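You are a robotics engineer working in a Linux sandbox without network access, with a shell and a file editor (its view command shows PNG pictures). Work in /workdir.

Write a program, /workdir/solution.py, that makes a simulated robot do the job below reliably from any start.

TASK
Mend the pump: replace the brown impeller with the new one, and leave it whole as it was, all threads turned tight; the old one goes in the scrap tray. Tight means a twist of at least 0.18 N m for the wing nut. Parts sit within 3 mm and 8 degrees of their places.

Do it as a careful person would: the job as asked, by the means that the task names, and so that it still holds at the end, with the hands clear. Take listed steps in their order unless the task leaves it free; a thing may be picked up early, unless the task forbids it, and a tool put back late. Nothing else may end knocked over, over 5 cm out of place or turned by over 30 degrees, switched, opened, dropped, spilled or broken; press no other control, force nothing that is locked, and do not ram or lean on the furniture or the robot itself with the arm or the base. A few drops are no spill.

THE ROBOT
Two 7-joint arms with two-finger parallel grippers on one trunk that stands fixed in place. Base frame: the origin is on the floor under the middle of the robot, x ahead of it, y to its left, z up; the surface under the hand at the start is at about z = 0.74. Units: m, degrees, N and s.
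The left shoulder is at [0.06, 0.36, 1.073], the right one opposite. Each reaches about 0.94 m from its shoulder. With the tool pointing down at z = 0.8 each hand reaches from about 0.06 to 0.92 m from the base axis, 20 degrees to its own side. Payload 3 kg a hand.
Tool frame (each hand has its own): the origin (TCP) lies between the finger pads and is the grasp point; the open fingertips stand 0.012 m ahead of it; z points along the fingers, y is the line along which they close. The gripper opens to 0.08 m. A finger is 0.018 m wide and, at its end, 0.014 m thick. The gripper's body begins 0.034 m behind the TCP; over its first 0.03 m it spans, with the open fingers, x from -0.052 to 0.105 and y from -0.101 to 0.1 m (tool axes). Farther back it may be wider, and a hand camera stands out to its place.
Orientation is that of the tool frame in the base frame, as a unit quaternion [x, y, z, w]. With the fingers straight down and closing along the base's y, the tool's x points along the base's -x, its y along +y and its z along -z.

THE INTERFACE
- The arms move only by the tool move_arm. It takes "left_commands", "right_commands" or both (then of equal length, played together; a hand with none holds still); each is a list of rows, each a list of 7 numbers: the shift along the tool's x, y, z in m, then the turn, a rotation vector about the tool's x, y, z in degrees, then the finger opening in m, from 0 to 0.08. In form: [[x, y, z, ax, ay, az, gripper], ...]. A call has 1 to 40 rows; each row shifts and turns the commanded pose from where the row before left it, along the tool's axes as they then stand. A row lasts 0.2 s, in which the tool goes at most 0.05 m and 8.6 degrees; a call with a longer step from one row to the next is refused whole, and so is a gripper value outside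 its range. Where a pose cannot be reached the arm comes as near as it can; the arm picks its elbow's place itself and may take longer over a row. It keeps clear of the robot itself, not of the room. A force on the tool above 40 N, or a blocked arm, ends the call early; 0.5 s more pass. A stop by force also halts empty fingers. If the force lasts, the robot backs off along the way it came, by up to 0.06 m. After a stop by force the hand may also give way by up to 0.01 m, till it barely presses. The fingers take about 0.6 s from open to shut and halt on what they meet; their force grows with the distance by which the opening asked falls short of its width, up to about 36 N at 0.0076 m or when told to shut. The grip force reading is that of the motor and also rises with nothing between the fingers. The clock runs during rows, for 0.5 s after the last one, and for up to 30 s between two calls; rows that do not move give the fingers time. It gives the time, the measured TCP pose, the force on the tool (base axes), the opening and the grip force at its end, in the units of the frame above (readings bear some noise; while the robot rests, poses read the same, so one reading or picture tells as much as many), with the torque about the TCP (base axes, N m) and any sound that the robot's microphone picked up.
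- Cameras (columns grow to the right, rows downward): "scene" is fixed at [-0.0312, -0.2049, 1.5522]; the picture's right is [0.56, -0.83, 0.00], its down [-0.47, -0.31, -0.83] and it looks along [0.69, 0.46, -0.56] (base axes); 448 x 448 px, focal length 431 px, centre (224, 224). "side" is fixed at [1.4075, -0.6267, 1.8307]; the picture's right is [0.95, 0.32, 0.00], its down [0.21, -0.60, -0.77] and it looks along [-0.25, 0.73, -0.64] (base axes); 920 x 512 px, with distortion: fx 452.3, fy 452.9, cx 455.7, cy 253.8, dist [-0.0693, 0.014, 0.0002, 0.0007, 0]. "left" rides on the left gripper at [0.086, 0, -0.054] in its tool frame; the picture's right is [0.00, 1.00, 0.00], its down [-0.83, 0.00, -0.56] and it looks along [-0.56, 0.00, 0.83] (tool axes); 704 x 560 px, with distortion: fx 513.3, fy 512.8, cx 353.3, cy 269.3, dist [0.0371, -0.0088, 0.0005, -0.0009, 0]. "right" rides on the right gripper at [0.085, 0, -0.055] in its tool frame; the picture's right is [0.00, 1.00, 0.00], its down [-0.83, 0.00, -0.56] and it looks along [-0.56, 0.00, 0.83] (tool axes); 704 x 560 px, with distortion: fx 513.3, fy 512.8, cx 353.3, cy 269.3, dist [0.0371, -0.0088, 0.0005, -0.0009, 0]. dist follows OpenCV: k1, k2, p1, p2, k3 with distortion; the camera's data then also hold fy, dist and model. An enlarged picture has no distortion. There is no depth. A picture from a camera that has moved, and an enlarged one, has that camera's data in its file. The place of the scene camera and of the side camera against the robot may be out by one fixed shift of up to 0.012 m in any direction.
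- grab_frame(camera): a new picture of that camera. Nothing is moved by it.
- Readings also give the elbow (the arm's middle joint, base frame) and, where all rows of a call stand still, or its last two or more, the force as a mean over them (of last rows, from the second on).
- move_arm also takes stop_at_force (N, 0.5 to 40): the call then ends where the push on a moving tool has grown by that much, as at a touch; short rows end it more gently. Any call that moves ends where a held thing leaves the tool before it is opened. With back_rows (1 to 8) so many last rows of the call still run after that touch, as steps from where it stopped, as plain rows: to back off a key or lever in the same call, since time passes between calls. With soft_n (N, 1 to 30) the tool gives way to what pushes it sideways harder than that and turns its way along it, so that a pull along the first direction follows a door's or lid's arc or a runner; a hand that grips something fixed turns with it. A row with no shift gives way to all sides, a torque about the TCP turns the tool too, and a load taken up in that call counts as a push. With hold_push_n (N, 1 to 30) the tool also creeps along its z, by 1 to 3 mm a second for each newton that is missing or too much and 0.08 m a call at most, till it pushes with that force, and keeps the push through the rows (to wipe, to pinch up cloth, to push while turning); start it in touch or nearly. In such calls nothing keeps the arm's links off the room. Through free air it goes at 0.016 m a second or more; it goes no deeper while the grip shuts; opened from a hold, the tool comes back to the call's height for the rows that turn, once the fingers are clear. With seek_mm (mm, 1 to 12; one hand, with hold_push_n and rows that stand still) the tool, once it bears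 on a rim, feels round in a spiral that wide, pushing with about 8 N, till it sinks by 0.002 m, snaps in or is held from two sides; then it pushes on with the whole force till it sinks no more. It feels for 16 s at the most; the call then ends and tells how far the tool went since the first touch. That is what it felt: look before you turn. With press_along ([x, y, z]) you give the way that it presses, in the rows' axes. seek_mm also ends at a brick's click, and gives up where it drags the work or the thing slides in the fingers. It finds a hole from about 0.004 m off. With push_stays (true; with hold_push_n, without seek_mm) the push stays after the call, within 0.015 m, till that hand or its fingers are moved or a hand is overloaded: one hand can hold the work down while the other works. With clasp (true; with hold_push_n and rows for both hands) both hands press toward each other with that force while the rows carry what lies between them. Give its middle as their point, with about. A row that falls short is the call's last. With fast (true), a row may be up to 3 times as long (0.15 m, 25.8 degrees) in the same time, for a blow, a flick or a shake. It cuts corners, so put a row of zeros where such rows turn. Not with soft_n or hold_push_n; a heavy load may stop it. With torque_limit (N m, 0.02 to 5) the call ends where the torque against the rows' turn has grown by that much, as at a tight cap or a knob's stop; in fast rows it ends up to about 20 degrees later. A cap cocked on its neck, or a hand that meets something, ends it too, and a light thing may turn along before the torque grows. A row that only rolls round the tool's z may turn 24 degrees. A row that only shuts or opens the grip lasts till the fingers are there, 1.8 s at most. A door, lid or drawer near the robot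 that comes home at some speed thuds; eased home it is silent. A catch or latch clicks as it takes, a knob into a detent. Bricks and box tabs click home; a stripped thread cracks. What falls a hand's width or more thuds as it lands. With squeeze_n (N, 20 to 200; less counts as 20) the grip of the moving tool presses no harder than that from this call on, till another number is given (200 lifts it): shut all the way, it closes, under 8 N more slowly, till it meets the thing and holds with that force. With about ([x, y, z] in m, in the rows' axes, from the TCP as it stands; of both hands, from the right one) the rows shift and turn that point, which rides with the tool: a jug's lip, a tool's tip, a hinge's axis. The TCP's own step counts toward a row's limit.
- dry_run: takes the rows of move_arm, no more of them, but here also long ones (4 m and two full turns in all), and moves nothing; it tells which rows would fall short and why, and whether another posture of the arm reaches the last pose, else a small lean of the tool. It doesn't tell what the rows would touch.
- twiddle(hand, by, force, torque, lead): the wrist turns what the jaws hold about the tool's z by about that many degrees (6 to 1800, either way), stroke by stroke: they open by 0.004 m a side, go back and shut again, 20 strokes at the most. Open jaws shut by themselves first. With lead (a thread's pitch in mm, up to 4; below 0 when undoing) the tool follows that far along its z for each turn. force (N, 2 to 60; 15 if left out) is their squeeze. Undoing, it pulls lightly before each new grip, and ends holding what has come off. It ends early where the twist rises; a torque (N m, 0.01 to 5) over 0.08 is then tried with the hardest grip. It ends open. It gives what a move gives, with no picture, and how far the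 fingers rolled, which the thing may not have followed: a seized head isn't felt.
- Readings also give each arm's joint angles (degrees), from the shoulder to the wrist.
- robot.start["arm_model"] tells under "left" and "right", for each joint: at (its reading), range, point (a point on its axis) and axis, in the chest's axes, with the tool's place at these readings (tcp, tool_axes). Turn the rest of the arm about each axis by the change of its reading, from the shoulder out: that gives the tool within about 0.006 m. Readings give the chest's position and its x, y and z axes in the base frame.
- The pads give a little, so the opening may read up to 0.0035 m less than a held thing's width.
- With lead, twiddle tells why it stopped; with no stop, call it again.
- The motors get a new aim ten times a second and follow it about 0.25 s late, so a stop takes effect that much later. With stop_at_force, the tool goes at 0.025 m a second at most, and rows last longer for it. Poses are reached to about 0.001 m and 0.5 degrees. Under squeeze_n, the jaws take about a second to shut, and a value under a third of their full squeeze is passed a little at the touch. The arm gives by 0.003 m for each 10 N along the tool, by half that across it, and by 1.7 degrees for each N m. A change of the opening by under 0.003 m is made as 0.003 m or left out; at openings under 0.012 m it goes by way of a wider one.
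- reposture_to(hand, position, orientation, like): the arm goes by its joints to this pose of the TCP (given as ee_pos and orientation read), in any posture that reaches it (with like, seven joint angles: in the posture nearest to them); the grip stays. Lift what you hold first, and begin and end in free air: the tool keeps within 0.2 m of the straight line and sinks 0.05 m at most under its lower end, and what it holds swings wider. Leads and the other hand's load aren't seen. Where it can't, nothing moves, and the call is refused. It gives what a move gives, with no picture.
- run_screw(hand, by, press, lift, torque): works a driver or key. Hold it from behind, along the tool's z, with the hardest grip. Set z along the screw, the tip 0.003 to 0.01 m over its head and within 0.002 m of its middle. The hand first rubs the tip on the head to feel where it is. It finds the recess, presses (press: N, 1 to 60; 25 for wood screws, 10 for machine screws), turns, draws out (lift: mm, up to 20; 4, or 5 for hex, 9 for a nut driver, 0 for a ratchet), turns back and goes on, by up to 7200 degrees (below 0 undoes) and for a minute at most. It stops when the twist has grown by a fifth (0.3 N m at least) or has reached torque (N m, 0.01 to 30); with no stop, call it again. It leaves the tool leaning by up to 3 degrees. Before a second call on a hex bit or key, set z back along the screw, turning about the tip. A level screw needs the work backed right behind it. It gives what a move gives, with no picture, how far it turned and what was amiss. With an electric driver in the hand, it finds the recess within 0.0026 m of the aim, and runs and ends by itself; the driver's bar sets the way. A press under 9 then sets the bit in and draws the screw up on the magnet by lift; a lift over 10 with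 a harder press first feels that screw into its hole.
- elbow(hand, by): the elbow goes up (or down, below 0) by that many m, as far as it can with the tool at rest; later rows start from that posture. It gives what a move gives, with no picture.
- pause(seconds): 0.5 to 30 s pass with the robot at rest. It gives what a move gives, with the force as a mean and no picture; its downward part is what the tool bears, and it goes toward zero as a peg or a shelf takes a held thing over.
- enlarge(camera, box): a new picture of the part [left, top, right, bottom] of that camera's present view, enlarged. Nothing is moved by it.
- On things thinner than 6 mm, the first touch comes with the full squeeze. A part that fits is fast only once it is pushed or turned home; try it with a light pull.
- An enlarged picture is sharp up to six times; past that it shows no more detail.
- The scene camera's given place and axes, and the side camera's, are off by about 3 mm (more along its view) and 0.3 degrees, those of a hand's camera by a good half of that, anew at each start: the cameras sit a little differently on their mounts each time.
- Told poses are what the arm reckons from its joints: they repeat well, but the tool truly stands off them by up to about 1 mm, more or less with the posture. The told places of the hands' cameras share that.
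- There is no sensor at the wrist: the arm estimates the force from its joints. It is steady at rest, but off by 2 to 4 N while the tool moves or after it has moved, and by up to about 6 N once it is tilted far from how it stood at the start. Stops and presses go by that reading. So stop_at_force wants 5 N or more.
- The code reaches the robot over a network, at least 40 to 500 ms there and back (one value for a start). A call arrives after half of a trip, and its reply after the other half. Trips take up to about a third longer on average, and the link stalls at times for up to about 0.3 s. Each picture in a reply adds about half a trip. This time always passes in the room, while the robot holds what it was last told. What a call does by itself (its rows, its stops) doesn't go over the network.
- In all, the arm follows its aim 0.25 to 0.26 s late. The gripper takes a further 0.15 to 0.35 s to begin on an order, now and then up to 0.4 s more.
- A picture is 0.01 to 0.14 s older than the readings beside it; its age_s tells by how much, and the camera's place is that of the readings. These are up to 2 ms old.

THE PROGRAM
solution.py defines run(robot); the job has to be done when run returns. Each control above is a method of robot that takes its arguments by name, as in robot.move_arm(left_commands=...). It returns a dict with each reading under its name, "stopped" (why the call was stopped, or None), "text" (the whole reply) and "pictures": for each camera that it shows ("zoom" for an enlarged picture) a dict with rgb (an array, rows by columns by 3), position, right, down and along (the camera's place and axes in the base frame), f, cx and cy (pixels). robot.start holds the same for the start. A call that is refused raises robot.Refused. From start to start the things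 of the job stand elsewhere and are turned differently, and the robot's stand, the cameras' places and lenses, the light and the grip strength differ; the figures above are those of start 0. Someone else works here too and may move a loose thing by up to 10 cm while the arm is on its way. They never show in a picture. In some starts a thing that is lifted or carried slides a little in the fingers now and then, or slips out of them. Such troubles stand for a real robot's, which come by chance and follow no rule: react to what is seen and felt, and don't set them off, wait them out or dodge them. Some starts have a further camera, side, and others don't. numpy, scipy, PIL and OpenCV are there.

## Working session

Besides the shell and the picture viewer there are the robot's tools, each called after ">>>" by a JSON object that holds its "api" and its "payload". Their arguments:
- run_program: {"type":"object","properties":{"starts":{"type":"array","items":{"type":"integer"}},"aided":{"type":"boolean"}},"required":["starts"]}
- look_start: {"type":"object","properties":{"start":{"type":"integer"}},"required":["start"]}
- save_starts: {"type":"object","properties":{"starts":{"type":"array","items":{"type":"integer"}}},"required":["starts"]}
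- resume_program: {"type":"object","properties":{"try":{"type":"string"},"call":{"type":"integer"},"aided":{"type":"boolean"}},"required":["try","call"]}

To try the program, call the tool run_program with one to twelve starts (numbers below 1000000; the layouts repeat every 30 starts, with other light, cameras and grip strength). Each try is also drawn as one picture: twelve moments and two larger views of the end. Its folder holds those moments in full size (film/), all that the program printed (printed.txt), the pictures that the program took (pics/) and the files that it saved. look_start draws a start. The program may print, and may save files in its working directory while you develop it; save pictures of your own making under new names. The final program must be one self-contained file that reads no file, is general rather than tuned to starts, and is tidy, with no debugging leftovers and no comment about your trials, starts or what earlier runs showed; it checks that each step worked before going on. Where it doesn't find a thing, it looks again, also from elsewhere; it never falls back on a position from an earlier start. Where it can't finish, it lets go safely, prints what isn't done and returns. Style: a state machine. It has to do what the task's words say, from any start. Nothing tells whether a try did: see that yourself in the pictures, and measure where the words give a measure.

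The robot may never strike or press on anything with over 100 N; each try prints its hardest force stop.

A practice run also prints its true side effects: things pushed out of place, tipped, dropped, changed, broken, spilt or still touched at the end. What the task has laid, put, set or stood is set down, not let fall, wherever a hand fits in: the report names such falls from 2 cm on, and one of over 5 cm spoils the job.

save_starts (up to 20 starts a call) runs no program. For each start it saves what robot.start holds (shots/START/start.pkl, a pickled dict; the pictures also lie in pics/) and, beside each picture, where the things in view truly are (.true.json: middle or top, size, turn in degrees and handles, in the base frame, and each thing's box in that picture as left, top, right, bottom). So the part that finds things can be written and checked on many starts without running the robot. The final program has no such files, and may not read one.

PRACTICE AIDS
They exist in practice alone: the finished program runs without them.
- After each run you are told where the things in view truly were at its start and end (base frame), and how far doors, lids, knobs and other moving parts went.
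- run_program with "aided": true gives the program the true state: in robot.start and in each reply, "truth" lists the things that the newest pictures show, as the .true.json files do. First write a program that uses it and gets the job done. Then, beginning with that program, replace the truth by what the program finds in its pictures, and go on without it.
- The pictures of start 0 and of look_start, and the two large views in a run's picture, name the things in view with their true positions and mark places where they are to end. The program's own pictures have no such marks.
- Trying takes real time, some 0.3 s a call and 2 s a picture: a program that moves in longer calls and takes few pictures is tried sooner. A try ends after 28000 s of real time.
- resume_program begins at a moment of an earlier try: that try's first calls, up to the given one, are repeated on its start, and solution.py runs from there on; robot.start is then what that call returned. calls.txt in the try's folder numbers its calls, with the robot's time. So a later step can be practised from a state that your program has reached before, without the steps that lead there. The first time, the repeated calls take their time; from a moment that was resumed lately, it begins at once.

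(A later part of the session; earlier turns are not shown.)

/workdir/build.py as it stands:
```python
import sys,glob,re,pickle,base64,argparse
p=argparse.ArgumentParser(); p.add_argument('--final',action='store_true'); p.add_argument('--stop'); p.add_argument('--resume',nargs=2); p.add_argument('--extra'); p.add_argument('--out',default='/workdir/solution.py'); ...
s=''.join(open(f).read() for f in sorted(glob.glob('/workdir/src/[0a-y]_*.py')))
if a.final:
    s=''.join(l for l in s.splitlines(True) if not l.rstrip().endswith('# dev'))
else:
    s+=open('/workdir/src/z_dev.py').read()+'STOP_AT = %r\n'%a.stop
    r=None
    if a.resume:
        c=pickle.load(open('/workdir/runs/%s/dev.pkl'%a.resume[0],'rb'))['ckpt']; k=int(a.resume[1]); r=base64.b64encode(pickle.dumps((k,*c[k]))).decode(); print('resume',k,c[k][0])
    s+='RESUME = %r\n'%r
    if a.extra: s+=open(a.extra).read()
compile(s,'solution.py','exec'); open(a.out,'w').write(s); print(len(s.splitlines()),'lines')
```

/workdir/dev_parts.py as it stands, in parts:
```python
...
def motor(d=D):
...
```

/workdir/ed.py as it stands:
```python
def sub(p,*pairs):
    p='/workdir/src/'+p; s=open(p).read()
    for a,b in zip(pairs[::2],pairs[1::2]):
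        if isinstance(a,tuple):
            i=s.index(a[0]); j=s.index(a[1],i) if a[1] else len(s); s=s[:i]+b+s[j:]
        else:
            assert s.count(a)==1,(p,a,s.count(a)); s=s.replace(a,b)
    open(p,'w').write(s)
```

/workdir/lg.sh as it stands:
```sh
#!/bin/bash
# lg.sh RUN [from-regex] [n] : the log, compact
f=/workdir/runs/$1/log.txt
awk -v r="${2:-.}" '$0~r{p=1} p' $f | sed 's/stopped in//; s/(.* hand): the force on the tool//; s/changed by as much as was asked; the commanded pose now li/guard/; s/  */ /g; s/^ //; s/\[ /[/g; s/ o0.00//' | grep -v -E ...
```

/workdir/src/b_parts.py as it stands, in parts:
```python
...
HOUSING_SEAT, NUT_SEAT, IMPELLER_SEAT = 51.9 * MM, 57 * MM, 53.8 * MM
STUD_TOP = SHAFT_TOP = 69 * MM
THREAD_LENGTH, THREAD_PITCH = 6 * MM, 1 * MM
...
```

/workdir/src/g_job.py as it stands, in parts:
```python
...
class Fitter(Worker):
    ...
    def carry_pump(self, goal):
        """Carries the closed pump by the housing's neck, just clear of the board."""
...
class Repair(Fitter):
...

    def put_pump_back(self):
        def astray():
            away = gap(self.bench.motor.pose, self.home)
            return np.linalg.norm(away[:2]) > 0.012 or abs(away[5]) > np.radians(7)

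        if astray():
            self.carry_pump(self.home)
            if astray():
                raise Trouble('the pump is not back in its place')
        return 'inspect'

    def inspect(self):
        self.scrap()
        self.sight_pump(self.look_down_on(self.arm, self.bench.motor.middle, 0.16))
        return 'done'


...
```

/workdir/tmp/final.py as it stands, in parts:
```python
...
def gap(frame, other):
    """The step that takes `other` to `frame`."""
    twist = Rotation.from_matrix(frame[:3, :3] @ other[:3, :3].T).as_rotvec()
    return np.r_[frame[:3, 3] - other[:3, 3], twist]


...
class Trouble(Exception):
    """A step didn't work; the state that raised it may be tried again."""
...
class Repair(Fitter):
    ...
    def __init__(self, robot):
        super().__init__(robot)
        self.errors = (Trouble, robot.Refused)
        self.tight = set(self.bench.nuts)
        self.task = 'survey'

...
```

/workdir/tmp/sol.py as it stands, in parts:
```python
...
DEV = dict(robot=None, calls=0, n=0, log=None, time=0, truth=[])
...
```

```bash
cd /workdir && cat > src/0_head.py <<'EOF'
"""Mends the drain pump: wing nuts off, housing off, impellers changed, housing on, wing nuts tight.

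The parts are found by their colours in the pictures of the hands' cameras and measured by fitting
models of their edges. One arm does the work; the other holds the motor down while the old impeller
is pulled, and passes on what lies out of reach. `Repair`, at the end, is the state machine.
"""

EOF
python3 - <<'EOF'
from ed import sub
sub('g_job.py', "self.errors = (Trouble, robot.Refused)", "self.errors = (Trouble, robot.Refused, ValueError, cv2.error)")
EOF
python3 build.py --final --out tmp/final.py; cat > tmp/lint.py <<'EOF'
import ast,re,collections
src=open('/workdir/tmp/final.py').read(); t=ast.parse(src)
loads=collections.Counter(n.id for n in ast.walk(t) if isinstance(n,ast.Name) and isinstance(n.ctx,ast.Load))
attrs=collections.Counter(n.attr for n in ast.walk(t) if isinstance(n,ast.Attribute) and isinstance(n.ctx,ast.Load))
strs={n.value for n in ast.walk(t) if isinstance(n,ast.Constant) and isinstance(n.value,str)}
for n in ast.walk(t):
    if isinstance(n,(ast.FunctionDef,ast.ClassDef)) and not loads[n.name] and not attrs[n.name] and n.name not in strs and not n.name.startswith('__'): print('unused def',n.name)
    if isinstance(n,ast.FunctionDef):
        L={x.id for x in ast.walk(n) if isinstance(x,ast.Name) and isinstance(x.ctx,ast.Load)}
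        S={x.id for x in ast.walk(n) if isinstance(x,ast.Name) and isinstance(x.ctx,ast.Store)}|{a.arg for a in n.args.args}
        u=S-L-{'_','self'}
        if u: print('unused local',n.name,u)
    if isinstance(n,ast.Attribute) and isinstance(n.ctx,ast.Store) and not attrs[n.attr]: print('unused attr',n.attr)
for n in t.body:
    if isinstance(n,ast.Assign):
        for x in ast.walk(n):
            if isinstance(x,ast.Name) and isinstance(x.ctx,ast.Store) and not loads[x.id]: print('unused const',x.id)
import builtins
defined={n.id for n in ast.walk(t) if isinstance(n,ast.Name) and isinstance(n.ctx,ast.Store)}|{n.name for n in ast.walk(t) if isinstance(n,(ast.FunctionDef,ast.ClassDef,ast.ExceptHandler))}|{n.arg for n in ast.walk(t) if isinstance(n,ast.arg)}|{(a.asname or a.name) for n in ast.walk(t) if isinstance(n,(ast.Import,ast.ImportFrom)) for a in n.names}
print('undefined',set(loads)-defined-set(dir(builtins)))
print('dev words',re.findall(r'truth|note\(|shown\(|DEV|start \d',src))
EOF
python3 tmp/lint.py; grep -l "" runs/0[23]*/log.txt | while read f; do awk -v f=$f '/refit/ && / s0\.[0-4]/ {print f, $0}' $f | cut -c1-130; done | grep -v "03[0-8]_" | head -20
```

```text
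2261 lines
unused const SHAFT_TOP
undefined set()
dev words []
runs/020_start0/log.txt   518 #299 refit new impeller (570.2 7.3 749.9) y64.8 t0.1 s0.37 o0.66 n66 v70
runs/020_start15/log.txt   664 #308 refit scrap tray (735.7 -210.1 750.5) y87.1 t0.0 s0.27 o0.19 n15 v75
runs/020_start15/log.txt   681 #318 refit scrap tray (735.4 -209.5 750.0) y87.0 t0.1 s0.30 o0.19 n16 v80
runs/020_start15/log.txt   691 #324 refit scrap tray (735.8 -210.2 750.2) y87.0 t0.1 s0.25 o0.18 n13 v83
runs/020_start15/log.txt   748 #354 refit new impeller (537.1 -95.1 748.2) y-178.2 t24.0 s0.35 o0.59 n63 v92
runs/020_start2/log.txt   632 #337 refit brown impeller (670.4 -39.4 750.4) y-15.8 t0.1 s0.46 o-0.00 n158 v86
runs/020_start2/log.txt   634 #339 refit brown impeller (670.0 -39.8 750.2) y-12.8 t0.2 s0.04 o-0.00 n7 v87
runs/020_start2/log.txt   655 #346 refit brown impeller (757.4 -57.9 748.6) y76.3 t0.3 s0.49 o0.65 n86 v89
runs/020_start2/log.txt   671 #357 refit scrap tray (800.7 -142.4 750.2) y0.3 t0.4 s0.36 o0.44 n41 v91
runs/020_start2/log.txt   733 #399 refit new impeller (750.8 146.0 803.2) y-85.8 t0.1 s0.40 o-0.00 n73 v103
runs/024_start0/log.txt   226 #129 refit wing nut 2 (472.2 28.4 750.2) y-156.4 t0.5 s0.29 o0.55 n46 v36
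runs/024_start0/log.txt   346 #195 refit wing nut 2 (498.8 -28.6 749.7) y-6.7 t0.1 s0.30 o0.55 n48 v54
runs/024_start0/log.txt   462 #261 refit wing nut 2 (498.4 -27.7 749.8) y-25.7 t0.5 s0.33 o0.42 n52 v71
runs/024_start13/log.txt   324 #176 refit wing nut 2 (667.3 258.7 749.9) y4.4 t0.1 s0.08 o0.01 n11 v45
runs/024_start2/log.txt   262 #138 refit wing nut 2 (592.6 416.2 749.9) y-67.3 t0.1 s0.14 o0.00 n23 v38
runs/024_start4/log.txt   422 #230 refit wing nut 2 (489.2 500.8 750.0) y99.4 t0.2 s0.09 o0.05 n14 v63
runs/024_start7/log.txt   251 #138 refit wing nut 2 (621.2 387.6 749.7) y167.2 t0.2 s0.34 o0.56 n54 v38
runs/024_start7/log.txt   523 #294 refit wing nut 2 (599.4 0.2 749.9) y-58.0 t0.9 s0.45 o0.43 n71 v81
runs/026_start0/log.txt   165 #94 refit new impeller (570.5 6.8 749.6) y64.9 t0.3 s0.35 o0.80 n64 v26
runs/026_start0/log.txt   292 #158 refit new impeller (522.3 394.8 750.0) y-70.9 t0.3 s0.18 o0.63 n32 v43
```

```bash
cd /workdir && sed -i 's/^STUD_TOP = SHAFT_TOP = 69/STUD_TOP = 69/' src/b_parts.py && for f in runs/02[78]*/log.txt runs/039*/log.txt; do awk -v f=$f '/===== calibrate/{p=1} p&&/ spot /{print f,$0}' $f | grep -v "wing nut" | tr -s ' ' | cut -c6-110 | head -3; done; python3 build.py
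```

```text
027_start15/log.txt 712 #321 spot scrap tray (735.3 -251.7 749.3) y89.9 t0.2 s0.85 o0.84 n100 v87
027_start15/log.txt 770 #353 spot new impeller (535.3 -91.8 747.0) y-179.9 t18.2 s0.83 o0.72 n151 v97
028_start0/log.txt 530 #306 spot new impeller (572.0 7.8 749.8) y70.1 t0.3 s0.88 o0.85 n159 v74
028_start0/log.txt 574 #340 spot housing (673.6 332.3 749.9) y-72.6 t0.0 s0.78 o0.92 n283 v84
028_start1/log.txt 532 #300 spot brown impeller (600.6 19.8 749.4) y-5.8 t0.2 s0.81 o0.80 n149 v71
028_start1/log.txt 540 #306 spot brown impeller (600.7 19.7 749.8) y84.3 t0.2 s0.84 o0.89 n153 v74
028_start1/log.txt 540 #306 spot brown impeller (601.0 18.7 748.9) y84.3 t0.4 s0.82 o0.73 n147 v74
028_start2/log.txt 603 #317 spot scrap tray (780.8 -139.0 749.1) y0.4 t0.2 s0.75 o0.89 n95 v74
028_start2/log.txt 603 #317 spot brown impeller (767.6 -127.0 751.2) y42.8 t0.2 s0.81 o0.75 n147 v74
028_start5/log.txt 613 #276 spot housing (639.0 -27.1 748.7) y-78.5 t0.1 s0.70 o0.95 n274 v70
028_start5/log.txt 800 #361 spot brown impeller (770.2 -57.9 751.0) y56.6 t0.2 s0.71 o0.79 n130 v90
028_start5/log.txt 805 #363 spot new impeller (619.0 79.8 750.5) y7.1 t0.4 s0.85 o0.91 n153 v91
028_start6/log.txt 676 #396 spot brown impeller (743.8 -35.4 749.6) y22.1 t0.0 s0.74 o0.78 n131 v101
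039_start6/log.txt 605 #338 spot housing (761.3 281.5 749.9) y-76.4 t0.1 s0.83 o0.89 n275 v83
039_start7/log.txt 528 #297 spot scrap tray (734.9 -199.1 747.8) y1.8 t0.2 s0.78 o0.91 n100 v70
2363 lines
```

>>> {"api": "run_program", "payload": {"starts": [10,11,12,13], "aided": true}}

```text
start 10: the program ran to its end; ended at 1464 s after 830 calls; force stops 0; side effects: none; picture: runs/041_start10/film.png
truly, at the start (base frame, m): drain pump motor middle [0.726, 0.207, 0.784], turned -109.0 degrees; impeller middle [0.721, 0.006, 0.762], turned 101.0 degrees; pump housing middle [0.725, 0.207, 0.832], turned -109.0 degrees; wing nut middle [0.773, 0.19, 0.817], turned -109.0 degrees; wing nut middle [0.71, 0.261, 0.817], turned -109.0 degrees; wing nut middle [0.68, 0.174, 0.817], turned -109.0 degrees; scrap tray top [0.781, -0.141, 0.754], turned -88.0 degrees; green parts board middle [0.731, 0.148, 0.745], turned -88.0 degrees; scrap tray middle [0.781, -0.141, 0.761], turned -88.0 degrees
truly, at the end (base frame, m): drain pump motor middle [0.721, 0.211, 0.784], turned -110.0 degrees; impeller middle [0.717, 0.213, 0.817], turned 160.0 degrees; pump housing middle [0.721, 0.212, 0.832], turned -110.0 degrees; wing nut middle [0.768, 0.194, 0.817], turned -134.0 degrees; wing nut middle [0.706, 0.265, 0.817], turned -17.0 degrees; wing nut middle [0.675, 0.179, 0.817], turned 102.0 degrees; brown impeller middle [0.769, -0.128, 0.766], turned -64.0 degrees; scrap tray top [0.781, -0.141, 0.754], turned -88.0 degrees
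The pump is mended.

start 11: the program ran to its end; ended at 1532 s after 814 calls; force stops 0; side effects: none; picture: runs/041_start11/film.png
truly, at the start (base frame, m): drain pump motor middle [0.62, 0.141, 0.784], turned -143.0 degrees; impeller middle [0.617, -0.101, 0.762], turned -17.0 degrees; pump housing middle [0.62, 0.141, 0.832], turned -143.0 degrees; wing nut middle [0.65, 0.101, 0.817], turned -143.0 degrees; wing nut middle [0.638, 0.194, 0.817], turned -143.0 degrees; wing nut middle [0.564, 0.14, 0.817], turned -143.0 degrees; scrap tray top [0.677, -0.238, 0.754], turned -90.0 degrees; scrap tray middle [0.677, -0.238, 0.761], turned -90.0 degrees; green parts board middle [0.639, 0.052, 0.745], turned -90.0 degrees; drain pump leaflet middle [0.917, 0.096, 0.873], turned -93.0 degrees
truly, at the end (base frame, m): drain pump motor middle [0.623, 0.136, 0.784], turned -147.0 degrees; impeller middle [0.622, 0.14, 0.816], turned 33.0 degrees; pump housing middle [0.623, 0.136, 0.832], turned -147.0 degrees; wing nut middle [0.65, 0.094, 0.817], turned 4.0 degrees; wing nut middle [0.644, 0.189, 0.817], turned -53.0 degrees; wing nut middle [0.567, 0.139, 0.817], turned -117.0 degrees; brown impeller middle [0.678, -0.238, 0.766], turned -119.0 degrees; scrap tray top [0.677, -0.238, 0.754], turned -90.0 degrees
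The pump is mended.

start 12: the program ran to its end; ended at 1439 s after 814 calls; force stops 0; side effects: none; picture: runs/041_start12/film.png
truly, at the start (base frame, m): drain pump motor middle [0.665, 0.132, 0.784], turned -106.0 degrees; impeller middle [0.552, -0.022, 0.762], turned -11.0 degrees; pump housing middle [0.664, 0.132, 0.832], turned -106.0 degrees; wing nut middle [0.713, 0.118, 0.817], turned -106.0 degrees; wing nut middle [0.646, 0.185, 0.817], turned -106.0 degrees; wing nut middle [0.621, 0.097, 0.817], turned -106.0 degrees; scrap tray top [0.674, -0.068, 0.754], turned -91.0 degrees; green parts board middle [0.703, 0.165, 0.745], turned -90.0 degrees; scrap tray middle [0.674, -0.068, 0.761], turned -91.0 degrees
truly, at the end (base frame, m): drain pump motor middle [0.655, 0.136, 0.784], turned -105.0 degrees; impeller middle [0.652, 0.137, 0.816], turned -15.0 degrees; pump housing middle [0.655, 0.136, 0.832], turned -105.0 degrees; wing nut middle [0.704, 0.123, 0.817], turned -132.0 degrees; wing nut middle [0.636, 0.189, 0.817], turned -15.0 degrees; wing nut middle [0.612, 0.101, 0.817], turned -75.0 degrees; brown impeller middle [0.673, -0.07, 0.766], turned -47.0 degrees; scrap tray top [0.674, -0.068, 0.754], turned -91.0 degrees
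The pump is mended.

start 13: the program ran to its end; ended at 1614 s after 963 calls; force stops 0; side effects: none; picture: runs/041_start13/film.png
truly, at the start (base frame, m): drain pump motor middle [0.793, 0.078, 0.784], turned -68.0 degrees; impeller middle [0.752, 0.318, 0.762], turned -20.0 degrees; pump housing middle [0.793, 0.077, 0.832], turned -68.0 degrees; wing nut middle [0.84, 0.096, 0.817], turned -68.0 degrees; wing nut middle [0.746, 0.108, 0.817], turned -68.0 degrees; wing nut middle [0.78, 0.023, 0.817], turned -68.0 degrees; scrap tray top [0.779, -0.091, 0.754], turned -91.0 degrees; green parts board middle [0.743, 0.2, 0.745], turned -91.0 degrees; scrap tray middle [0.779, -0.091, 0.761], turned -91.0 degrees
truly, at the end (base frame, m): drain pump motor middle [0.793, 0.078, 0.784], turned -68.0 degrees; impeller middle [0.79, 0.076, 0.816], turned 112.0 degrees; pump housing middle [0.793, 0.078, 0.832], turned -68.0 degrees; wing nut middle [0.839, 0.096, 0.817], turned 90.0 degrees; wing nut middle [0.746, 0.108, 0.817], turned 31.0 degrees; wing nut middle [0.78, 0.023, 0.817], turned 137.0 degrees; brown impeller middle [0.779, -0.089, 0.766], turned 15.0 degrees; scrap tray top [0.779, -0.09, 0.754], turned -91.0 degrees
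The pump is mended.
```

```bash
cd /workdir && python3 - <<'EOF'
from ed import sub
sub('g_job.py',
('''    def put_pump_back(self):''', '''    def inspect(self):'''),
'''    def put_pump_back(self):
        def astray(shift, degrees):
            away = gap(self.bench.motor.pose, self.home)
            return np.linalg.norm(away[:2]) > shift or abs(away[5]) > np.radians(degrees)

        if astray(0.0025, 4):
            self.carry_pump(self.home)
            if astray(0.008, 7):
                raise Trouble('the pump is not back in its place')
        return 'inspect'

''')
EOF
cat > sm.sh <<'EOF'
#!/bin/bash
# sm.sh RUNPREFIX : one-line digests
for d in /workdir/runs/$1_start*; do echo "--- $(basename $d)"; awk '/===== calibrate/{p=1} p' $d/log.txt | grep -E "PRINT|SOUND| seek |pump turned|size up|pinch [a-z]+ [a-z0-9]| spot |unwind|above 40|over 40" | tr -s ' ' | cut -c1-110 | head -${2:-12}
awk '/ stroke /{a=b;b=$6} /=====/{if(b!="")printf "[%s %s] ",a,b; a="";b=""} END{print "last twists"}' $d/log.txt
grep -E "on seat" $d/log.txt | tail -1 | tr -s ' '; done
EOF
chmod +x sm.sh; ./sm.sh 041; ./lg.sh 039_start6 '===== take_off_housing' 60 'settle|short|pump \(' | grep -E "housing"
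```

```text
--- 041_start10
 1464 #830 PRINT The pump is mended.
[0.36 0.33] [0.40 0.35] [0.34 0.33] last twists
 1441 #822 on seat (0.1 -0.1 0.1) y32.1 t0.7
--- 041_start11
 1291 #695 seek wing nut 3 sunk 4.8 [-1.3 -0.7 -1.2] [-0.1 1.9] None
 1532 #814 PRINT The pump is mended.
[0.32 0.37] [0.32 0.30] [0.28 0.36] last twists
 1505 #803 on seat (0.2 -0.2 -0.9) y30.2 t0.9
--- 041_start12
 704 #397 seek wing nut 1 sunk 5.3 [ 0.5 -0.8 0.8] [-0.6 -1. ] None
 1439 #814 PRINT The pump is mended.
[0.33 0.29] [0.38 0.45] [0.36 0.36] last twists
 1425 #807 on seat (-0.1 0.0 0.1) y30.2 t0.5
--- 041_start13
 1614 #963 PRINT The pump is mended.
[0.37 0.28] [0.30 0.36] [0.28 0.35] last twists
 1581 #946 on seat (0.1 -0.1 -0.4) y25.2 t0.6
462 #251 ===== take_off_housing
475 #259 grasp housing 0.0295 [-0.4 0.6 1.4]
483 #264 load housing (-0.2 0.4 -54.4) y-89.9 t0.4 s0.84 n241 v65
596 #331 ===== fit_housing
601 #334 refit housing (698.2 300.4 749.9) y-80.3 t0.1 s0.83 o0.98 n280 v81
603 #336 refit housing (698.2 300.4 749.9) y-80.3 t0.1 s0.46 o0.18 n298 v82
605 #338 refit housing (698.8 301.4 750.1) y-79.1 t0.2 s0.09 o0.16 n29 v83
605 #338 spot housing (761.3 281.5 749.9) y-76.4 t0.1 s0.83 o0.89 n275 v83
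608 #340 refit housing (761.1 281.6 750.2) y-76.4 t0.1 s0.83 o0.98 n279 v84
609 #342 refit housing (761.2 281.7 750.2) y-76.4 t0.0 s0.80 o0.98 n526 v85
609 #342 refit housing (761.3 281.8 750.1) y-76.4 t0.0 s0.84 o0.98 n266 v85
618 #348 grasp housing 0.0295 [-0.9 0.3 0.5]
620 #350 load housing (-0.2 0.5 -54.3) y-90.1 t0.2 s0.85 n242 v86
625 #354 load housing (-0.2 0.5 -54.3) y-90.1 t0.2 s0.85 n242 v88
632 #359 probe housing sunk 3.1 [0.3 0.7 0.2]
639 #363 seated housing (712.7 111.2 801.9) y-69.1 t0.1 s0.77 n266 v89
```

View /workdir/runs/041_start13/film.png

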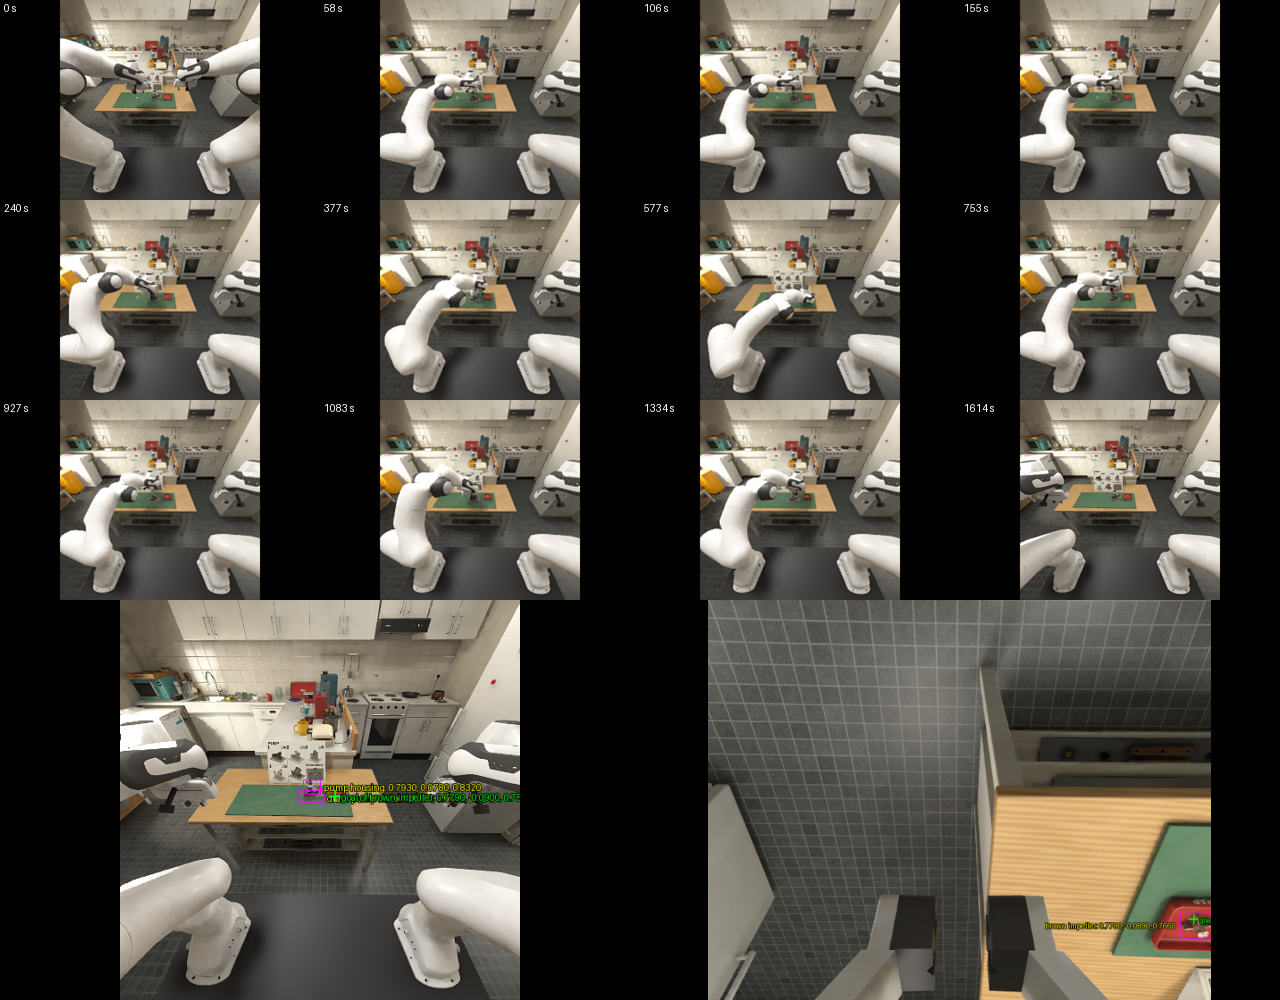

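```bash
cd /workdir && python3 build.py && python3 build.py --final --out tmp/final.py && python3 tmp/lint.py; wc -l solution.py tmp/final.py; ls runs | tail -8
```

```text
2363 lines
2261 lines
undefined set()
dev words []
  2363 solution.py
  2261 tmp/final.py
  4624 total
039_start7
039_start8
039_start9
040_start3
041_start10
041_start11
041_start12
041_start13
```

>>> {"api": "run_program", "payload": {"starts": [14,16,17,18,19], "aided": true}}

```text
start 14: the program ran to its end; ended at 1700 s after 782 calls; force stops 0; side effects: none; picture: runs/042_start14/film.png
truly, at the start (base frame, m): drain pump motor middle [0.758, 0.235, 0.784], turned -94.0 degrees; impeller middle [0.583, 0.023, 0.762], turned 38.0 degrees; pump housing middle [0.757, 0.235, 0.832], turned -94.0 degrees; wing nut middle [0.808, 0.232, 0.817], turned -94.0 degrees; wing nut middle [0.728, 0.283, 0.817], turned -94.0 degrees; wing nut middle [0.722, 0.192, 0.817], turned -94.0 degrees; scrap tray top [0.728, -0.043, 0.754], turned -89.0 degrees; scrap tray middle [0.728, -0.043, 0.761], turned -89.0 degrees; green parts board middle [0.683, 0.246, 0.745], turned -89.0 degrees
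truly, at the end (base frame, m): drain pump motor middle [0.757, 0.235, 0.784], turned -94.0 degrees; impeller middle [0.753, 0.235, 0.816], turned 86.0 degrees; pump housing middle [0.757, 0.235, 0.832], turned -94.0 degrees; wing nut middle [0.807, 0.231, 0.817], turned 67.0 degrees; wing nut middle [0.728, 0.283, 0.817], turned 4.0 degrees; wing nut middle [0.722, 0.191, 0.817], turned 120.0 degrees; brown impeller middle [0.728, -0.044, 0.766], turned -44.0 degrees; scrap tray top [0.728, -0.043, 0.754], turned -89.0 degrees
The pump is mended.

start 16: the program ran to its end; ended at 480 s after 287 calls; force stops 0; side effects: none; picture: runs/042_start16/film.png
truly, at the start (base frame, m): drain pump motor middle [0.712, 0.336, 0.784], turned -79.0 degrees; impeller middle [0.713, 0.045, 0.762], turned -88.0 degrees; pump housing middle [0.711, 0.336, 0.832], turned -79.0 degrees; wing nut middle [0.761, 0.346, 0.817], turned -79.0 degrees; wing nut middle [0.671, 0.375, 0.817], turned -79.0 degrees; wing nut middle [0.689, 0.285, 0.817], turned -79.0 degrees; scrap tray top [0.771, -0.055, 0.754], turned -89.0 degrees; scrap tray middle [0.771, -0.055, 0.761], turned -89.0 degrees; green parts board middle [0.725, 0.234, 0.745], turned -89.0 degrees
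truly, at the end (base frame, m): drain pump motor middle [0.711, 0.335, 0.784], turned -78.0 degrees; impeller middle [0.713, 0.045, 0.762], turned -88.0 degrees; pump housing middle [0.672, 0.521, 0.78], turned -90.0 degrees; wing nut middle [0.66, 0.148, 0.76], turned 26.0 degrees; wing nut middle [0.721, 0.139, 0.76], turned -4.0 degrees; wing nut middle [0.611, 0.169, 0.76], turned 176.0 degrees; brown impeller middle [0.707, 0.334, 0.816], turned -78.0 degrees; scrap tray top [0.771, -0.055, 0.754], turned -89.0 degrees
pull_old_impeller: the hands cannot both get at the motor
pull_old_impeller: the hands cannot both get at the motor
pull_old_impeller: the hands cannot both get at the motor
pull_old_impeller: the hands cannot both get at the motor
pull_old_impeller: the hands cannot both get at the motor
pull_old_impeller: the hands cannot both get at the motor
Not done: pull off the brown impeller; lay the brown impeller in the scrap tray; set the new impeller on the shaft; press the new impeller home; put the housing back; put the wing nuts back and turn them tight; put the pump back in its place; check the finished pump.

start 17: the program ran to its end; ended at 1595 s after 899 calls; force stops 0; side effects: none; picture: runs/042_start17/film.png
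truly, at the start (base frame, m): drain pump motor middle [0.75, 0.188, 0.784], turned -112.0 degrees; impeller middle [0.74, -0.108, 0.762], turned -95.0 degrees; pump housing middle [0.75, 0.188, 0.832], turned -112.0 degrees; wing nut middle [0.797, 0.17, 0.817], turned -112.0 degrees; wing nut middle [0.737, 0.243, 0.817], turned -112.0 degrees; wing nut middle [0.703, 0.158, 0.817], turned -112.0 degrees; scrap tray top [0.785, -0.2, 0.754], turned -90.0 degrees; scrap tray middle [0.785, -0.2, 0.761], turned -90.0 degrees; green parts board middle [0.745, 0.09, 0.745], turned -90.0 degrees
truly, at the end (base frame, m): drain pump motor middle [0.75, 0.188, 0.784], turned -112.0 degrees; impeller middle [0.747, 0.19, 0.816], turned 68.0 degrees; pump housing middle [0.749, 0.188, 0.832], turned -112.0 degrees; wing nut middle [0.796, 0.17, 0.817], turned -135.0 degrees; wing nut middle [0.737, 0.243, 0.817], turned 162.0 degrees; wing nut middle [0.703, 0.158, 0.817], turned 100.0 degrees; brown impeller middle [0.787, -0.198, 0.766], turned -168.0 degrees; scrap tray top [0.785, -0.2, 0.754], turned -90.0 degrees
The pump is mended.

start 18: the program ran to its end; ended at 1483 s after 785 calls; force stops 0; side effects: none; picture: runs/042_start18/film.png
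truly, at the start (base frame, m): drain pump motor middle [0.713, 0.24, 0.784], turned -117.0 degrees; impeller middle [0.693, 0.023, 0.762], turned 81.0 degrees; pump housing middle [0.712, 0.24, 0.832], turned -117.0 degrees; wing nut middle [0.757, 0.217, 0.817], turned -117.0 degrees; wing nut middle [0.705, 0.296, 0.817], turned -117.0 degrees; wing nut middle [0.663, 0.214, 0.817], turned -117.0 degrees; scrap tray top [0.722, -0.155, 0.754], turned -92.0 degrees; scrap tray middle [0.722, -0.155, 0.761], turned -92.0 degrees; green parts board middle [0.692, 0.136, 0.745], turned -92.0 degrees; drain pump leaflet middle [0.97, 0.14, 0.873], turned -90.0 degrees
truly, at the end (base frame, m): drain pump motor middle [0.713, 0.241, 0.784], turned -117.0 degrees; impeller middle [0.71, 0.243, 0.817], turned 152.0 degrees; pump housing middle [0.713, 0.241, 0.832], turned -117.0 degrees; wing nut middle [0.758, 0.218, 0.817], turned -141.0 degrees; wing nut middle [0.706, 0.296, 0.817], turned 155.0 degrees; wing nut middle [0.663, 0.215, 0.817], turned -85.0 degrees; brown impeller middle [0.724, -0.156, 0.766], turned -96.0 degrees; scrap tray top [0.722, -0.155, 0.754], turned -92.0 degrees
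The pump is mended.

start 19: the program ran to its end; ended at 1479 s after 823 calls; force stops 0; side effects: none; picture: runs/042_start19/film.png
truly, at the start (base frame, m): drain pump motor middle [0.735, 0.262, 0.784], turned -84.0 degrees; impeller middle [0.687, -0.03, 0.762], turned -169.0 degrees; pump housing middle [0.735, 0.262, 0.832], turned -84.0 degrees; wing nut middle [0.785, 0.267, 0.817], turned -84.0 degrees; wing nut middle [0.698, 0.305, 0.817], turned -84.0 degrees; wing nut middle [0.708, 0.213, 0.817], turned -84.0 degrees; scrap tray top [0.794, -0.121, 0.754], turned -89.0 degrees; scrap tray middle [0.794, -0.121, 0.761], turned -89.0 degrees; green parts board middle [0.748, 0.168, 0.745], turned -89.0 degrees
truly, at the end (base frame, m): drain pump motor middle [0.736, 0.262, 0.784], turned -85.0 degrees; impeller middle [0.732, 0.262, 0.816], turned -174.0 degrees; pump housing middle [0.735, 0.262, 0.832], turned -85.0 degrees; wing nut middle [0.785, 0.267, 0.817], turned -103.0 degrees; wing nut middle [0.699, 0.305, 0.817], turned -160.0 degrees; wing nut middle [0.707, 0.214, 0.817], turned 121.0 degrees; brown impeller middle [0.779, -0.112, 0.766], turned 14.0 degrees; scrap tray top [0.794, -0.121, 0.754], turned -89.0 degrees
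The pump is mended.
```

```bash
cd /workdir && ./sm.sh 042 | head -150; grep -n "cannot both" -B60 -A60 src/g_job.py | head -260
```

```text
--- 042_start14
 704 #318 spot motor (748.2 238.7 750.3) y-91.0 t0.2 s0.85 o0.57 n409 v80
 1360 #627 spot wing nut 3 (620.7 191.9 750.0) y58.2 t0.1 s0.87 o0.56 n117 v144
 1700 #782 PRINT The pump is mended.
[0.43 0.29] [0.30 0.35] [0.33 0.38] last twists
 1664 #768 on seat (0.2 -0.1 0.3) y33.9 t0.5
--- 042_start16
 462 #271 PRINT pull_old_impeller: the hands cannot both get at the motor
 464 #274 PRINT pull_old_impeller: the hands cannot both get at the motor
 467 #277 PRINT pull_old_impeller: the hands cannot both get at the motor
 470 #280 PRINT pull_old_impeller: the hands cannot both get at the motor
 472 #283 PRINT pull_old_impeller: the hands cannot both get at the motor
 475 #286 PRINT pull_old_impeller: the hands cannot both get at the motor
 480 #287 PRINT Not done: pull off the brown impeller; lay the brown impeller in the scrap tray; set the new i
last twists
 475 #286 on seat (-0.1 0.0 0.1) y-0.0 t0.5
--- 042_start17
 589 #310 spot brown impeller (731.1 -54.6 749.9) y0.3 t0.2 s0.78 o0.89 n146 v77
 1594 #899 PRINT The pump is mended.
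[0.30 0.33] [0.40 0.43] [0.40 0.43] last twists
 1554 #883 on seat (-0.1 0.1 0.3) y31.8 t0.3
--- 042_start18
 1483 #785 PRINT The pump is mended.
[0.32 0.34] [0.32 0.38] [0.35 0.35] last twists
 1446 #766 on seat (0.1 -0.1 -0.0) y32.1 t0.6
--- 042_start19
 1479 #823 PRINT The pump is mended.
[0.28 0.38] [0.30 0.30] [0.29 0.38] last twists
 1435 #803 on seat (-0.1 0.0 -0.0) y25.8 t0.1
134-            seat = bench.seat(part)
135-            return upright(*seat[:2, 3], bench.motor.pose[2, 3] + STUD_TOP, heading(seat) + yaw)
136-
137-        def sunk():
138-            return entry()[2, 3] - (arm.pose @ part.grip)[2, 3]
139-
140-        for _ in range(4):
141-            self.travel(arm, levelled(raised(entry() @ inverse(part.grip), 0.05)))
142-            self.sight_pump(self.look(arm))
143-            arm.go(raised(entry() @ inverse(part.grip), 0.012))
144-            if part.shape is NUT:
145-                view = arm.look(carry(entry(), (0, 0, 0.008)), 0.022)
146-                seen = self.sight_load(arm, view)
147-                self.sight_stud(view, part)
148-            else:
149-                view = self.look(arm)
150-                seen = self.sight_load(arm, None if part.is_small else view)
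151-                self.sight_pump(view)
152-            if not seen or lean(part.grip) > 4:
153-                raise Trouble(f'the {part.name} has shifted in the fingers')
154-            above = raised(entry() @ inverse(part.grip), 1.5 * MM)
155-            arm.line(above, 0.006).rest(2).run()
156-            arm.settle(above)
157-            arm.lower(5 * MM, 0.0015)
158-            note('probe', part.name, 'sunk', round(sunk() * 1000, 1), arm.force)  # dev
159-            if sunk() < 2 * MM:
160-                arm.feel_in()
161-                note('seek', part.name, 'sunk', round(sunk() * 1000, 1), arm.force, (gap(arm.pose, above)[:2] * 1000).round(1), arm.reading['stopped'])  # dev
162-            if sunk() >= 2 * MM:
163-                arm.lower(max(depth - sunk(), 0) + 1.2 * MM, 0.002)
164-                note('down', part.name, 'short', round((depth - sunk()) * 1000, 1), arm.force)  # dev
165-                part.pose = raised(entry(), -sunk())
166-                return depth - sunk()
167-        raise Trouble(f'the {part.name} does not find its place')
168-
169-    def leave_on_pump(self, part):
170-        arm = self.arm
171-        arm.load, part.place = None, 'pump'
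172-        arm.jaws(part.opening).rest(1).line(raised(arm.aim, 0.05), 0.02).run()
173-
174-    # -- impellers
175-
176-    def two_handed_poses(self):
177-        """Poses of the hands on the brown impeller and astride a stud, leaning away from each other."""
178-        (arm, helper), bench = self.arms, self.bench
179-        obstacles = bench.obstacles(bench.motor, bench.old)
180-        hub, apart = carry(bench.old.pose, (0, 0, 0.029)), bearing(helper.shoulder - arm.shoulder)
181-        options = []
182-        for stud, veer, skew in product(STUDS, range(-45, 46, 15), (0, -20, 20)):
183-            foot = carry(bench.motor.pose, stud + (0, 0, HOUSING_SEAT + 0.015))
184-            outward = bearing(foot - hub) + veer
185-            hold = upright(*foot, outward + 180) @ pitched(-HOLD_LEAN)
186-            grasp = upright(*hub, outward + skew) @ pitched(-PULL_LEAN)
187-            spare = min(arm.spare_reach(raised(grasp, 0.03)), helper.spare_reach(hold))
188-            if spare > 0.012 and arm.reaches(grasp) and helper.reaches(hold):
189-                room = min(clearance(hold, ASTRIDE_STUD, obstacles), clearance(grasp, 0.03, obstacles))
190-                awkward = abs(wrap(outward - apart)) + 0.7 * abs(veer) + abs(skew)
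191-                if room > 0.005:
192-                    options.append((min(spare, 0.05) + min(room, 0.02) - 0.0004 * awkward, grasp, hold))
193-        if not options:
194:            raise Trouble('the hands cannot both get at the motor')
195-        return max(options, key=lambda option: option[0])[1:]
196-
197-    def pull_off(self, impeller):
198-        """Pulls the impeller off its shaft while the other hand holds the motor down."""
199-        arm, helper = self.arms
200-        self.sight_seated(impeller)
201-        grasp, hold = self.two_handed_poses()
202-        self.travel(arm, grasp @ pose((0, 0, 0.05)))
203-        self.shut_on(arm, impeller, grasp)
204-        helper.opening = ASTRIDE_STUD
205-        helper.travel(hold @ pose((0, 0, 0.09)), BOARD_Z + 0.15)
206-        helper.go(hold @ pose((0, 0, 0.02)))
207-        if helper.lower(0.025, 0.003) > 0.011 or not helper.bear_down(HOLD_FORCE):
208-            raise Trouble('the second hand cannot hold the motor down')
209-        start, idle = arm.pose, arm.force[2]
210-        free = arm.line(raised(start, 0.03), 0.0015).rest().run()
211-        note('pulled', (gap(arm.pose, start)[:3] * 1000).round(1), arm.force, idle, arm.width)  # dev
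212-        helper.line(raised(helper.aim, 0.02), 0.004).rest(2).run()
213-        helper.aim = helper.pose
214-        helper.rise(0.08).run()
215-        if not free or idle - arm.force[2] > 0.75 * MOTOR_WEIGHT or not impeller.fits_jaws(arm.width):
216-            arm.line(raised(start, 0.008), 0.003).rest(1).run(stop_at_force=2 * MOTOR_WEIGHT)
217-            raise Trouble(f'the {impeller.name} did not come off')
218-        self.take(arm, impeller)
219-        arm.line(raised(arm.aim, 0.02)).run()
220-
221-    def press_home(self, impeller):
222-        """Presses on the hub with the shut fingertips, till the impeller sinks no more."""
223-        arm = self.arm
224-        hub = carry(impeller.pose, (0, 0, 25 * MM + TIPS))
225-        above = upright(*hub, heading(arm.aim)) @ pose((0, 0, 0.004))
226-        arm.opening = 0.0
227-        arm.go(above)
228-        arm.settle(above)
229-        arm.lower(self.lift_of(impeller) + 0.024, 0.0015, PRESS_FORCE + 2 * self.setbacks)
230-        note('pressed', round((arm.pose[2, 3] - hub[2]) * 1000, 1), round(self.lift_of(impeller) * 1000, 1), arm.force)  # dev
231-        arm.line(raised(above, 0.01), 0.008).run()
232-
233-    def tray_pose(self, arm):
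234-        """Where this arm can stand the brown impeller in the tray, or None."""
235-        old, tray = self.bench.old, self.bench.tray
236-        obstacles = self.bench.obstacles(old, tray)
237-        inward = np.r_[unit(arm.shoulder[:2] - tray.pose[:2, 3]), 0]
238-        for offset in (0, 0.01, 0.02):
239-            point = carry(tray.pose, (0, 0, TRAY_FLOOR)) + offset * inward
240-            frame = self.drop_pose(arm, old, point, obstacles, 0.008)
241-            if frame is not None:
242-                return frame
243-        return None
244-
245-    def lay_in_tray(self, arm):
246-        """Sets the held impeller into the tray, or where the other arm can take it on."""
247-        old, tray = self.bench.old, self.bench.tray
248-        if arm.spare_reach(pose(tray.middle)) > -0.03:
249-            self.sight(self.look_down_on(arm, tray.middle, 0.18), tray)
250-        self.sight_load(arm)
251-        frame = self.tray_pose(arm)
252-        if frame is None:
253-            return self.put_aside(arm, self.other(arm))
254-        self.travel(arm, raised(frame @ inverse(old.grip), 0.05))
```

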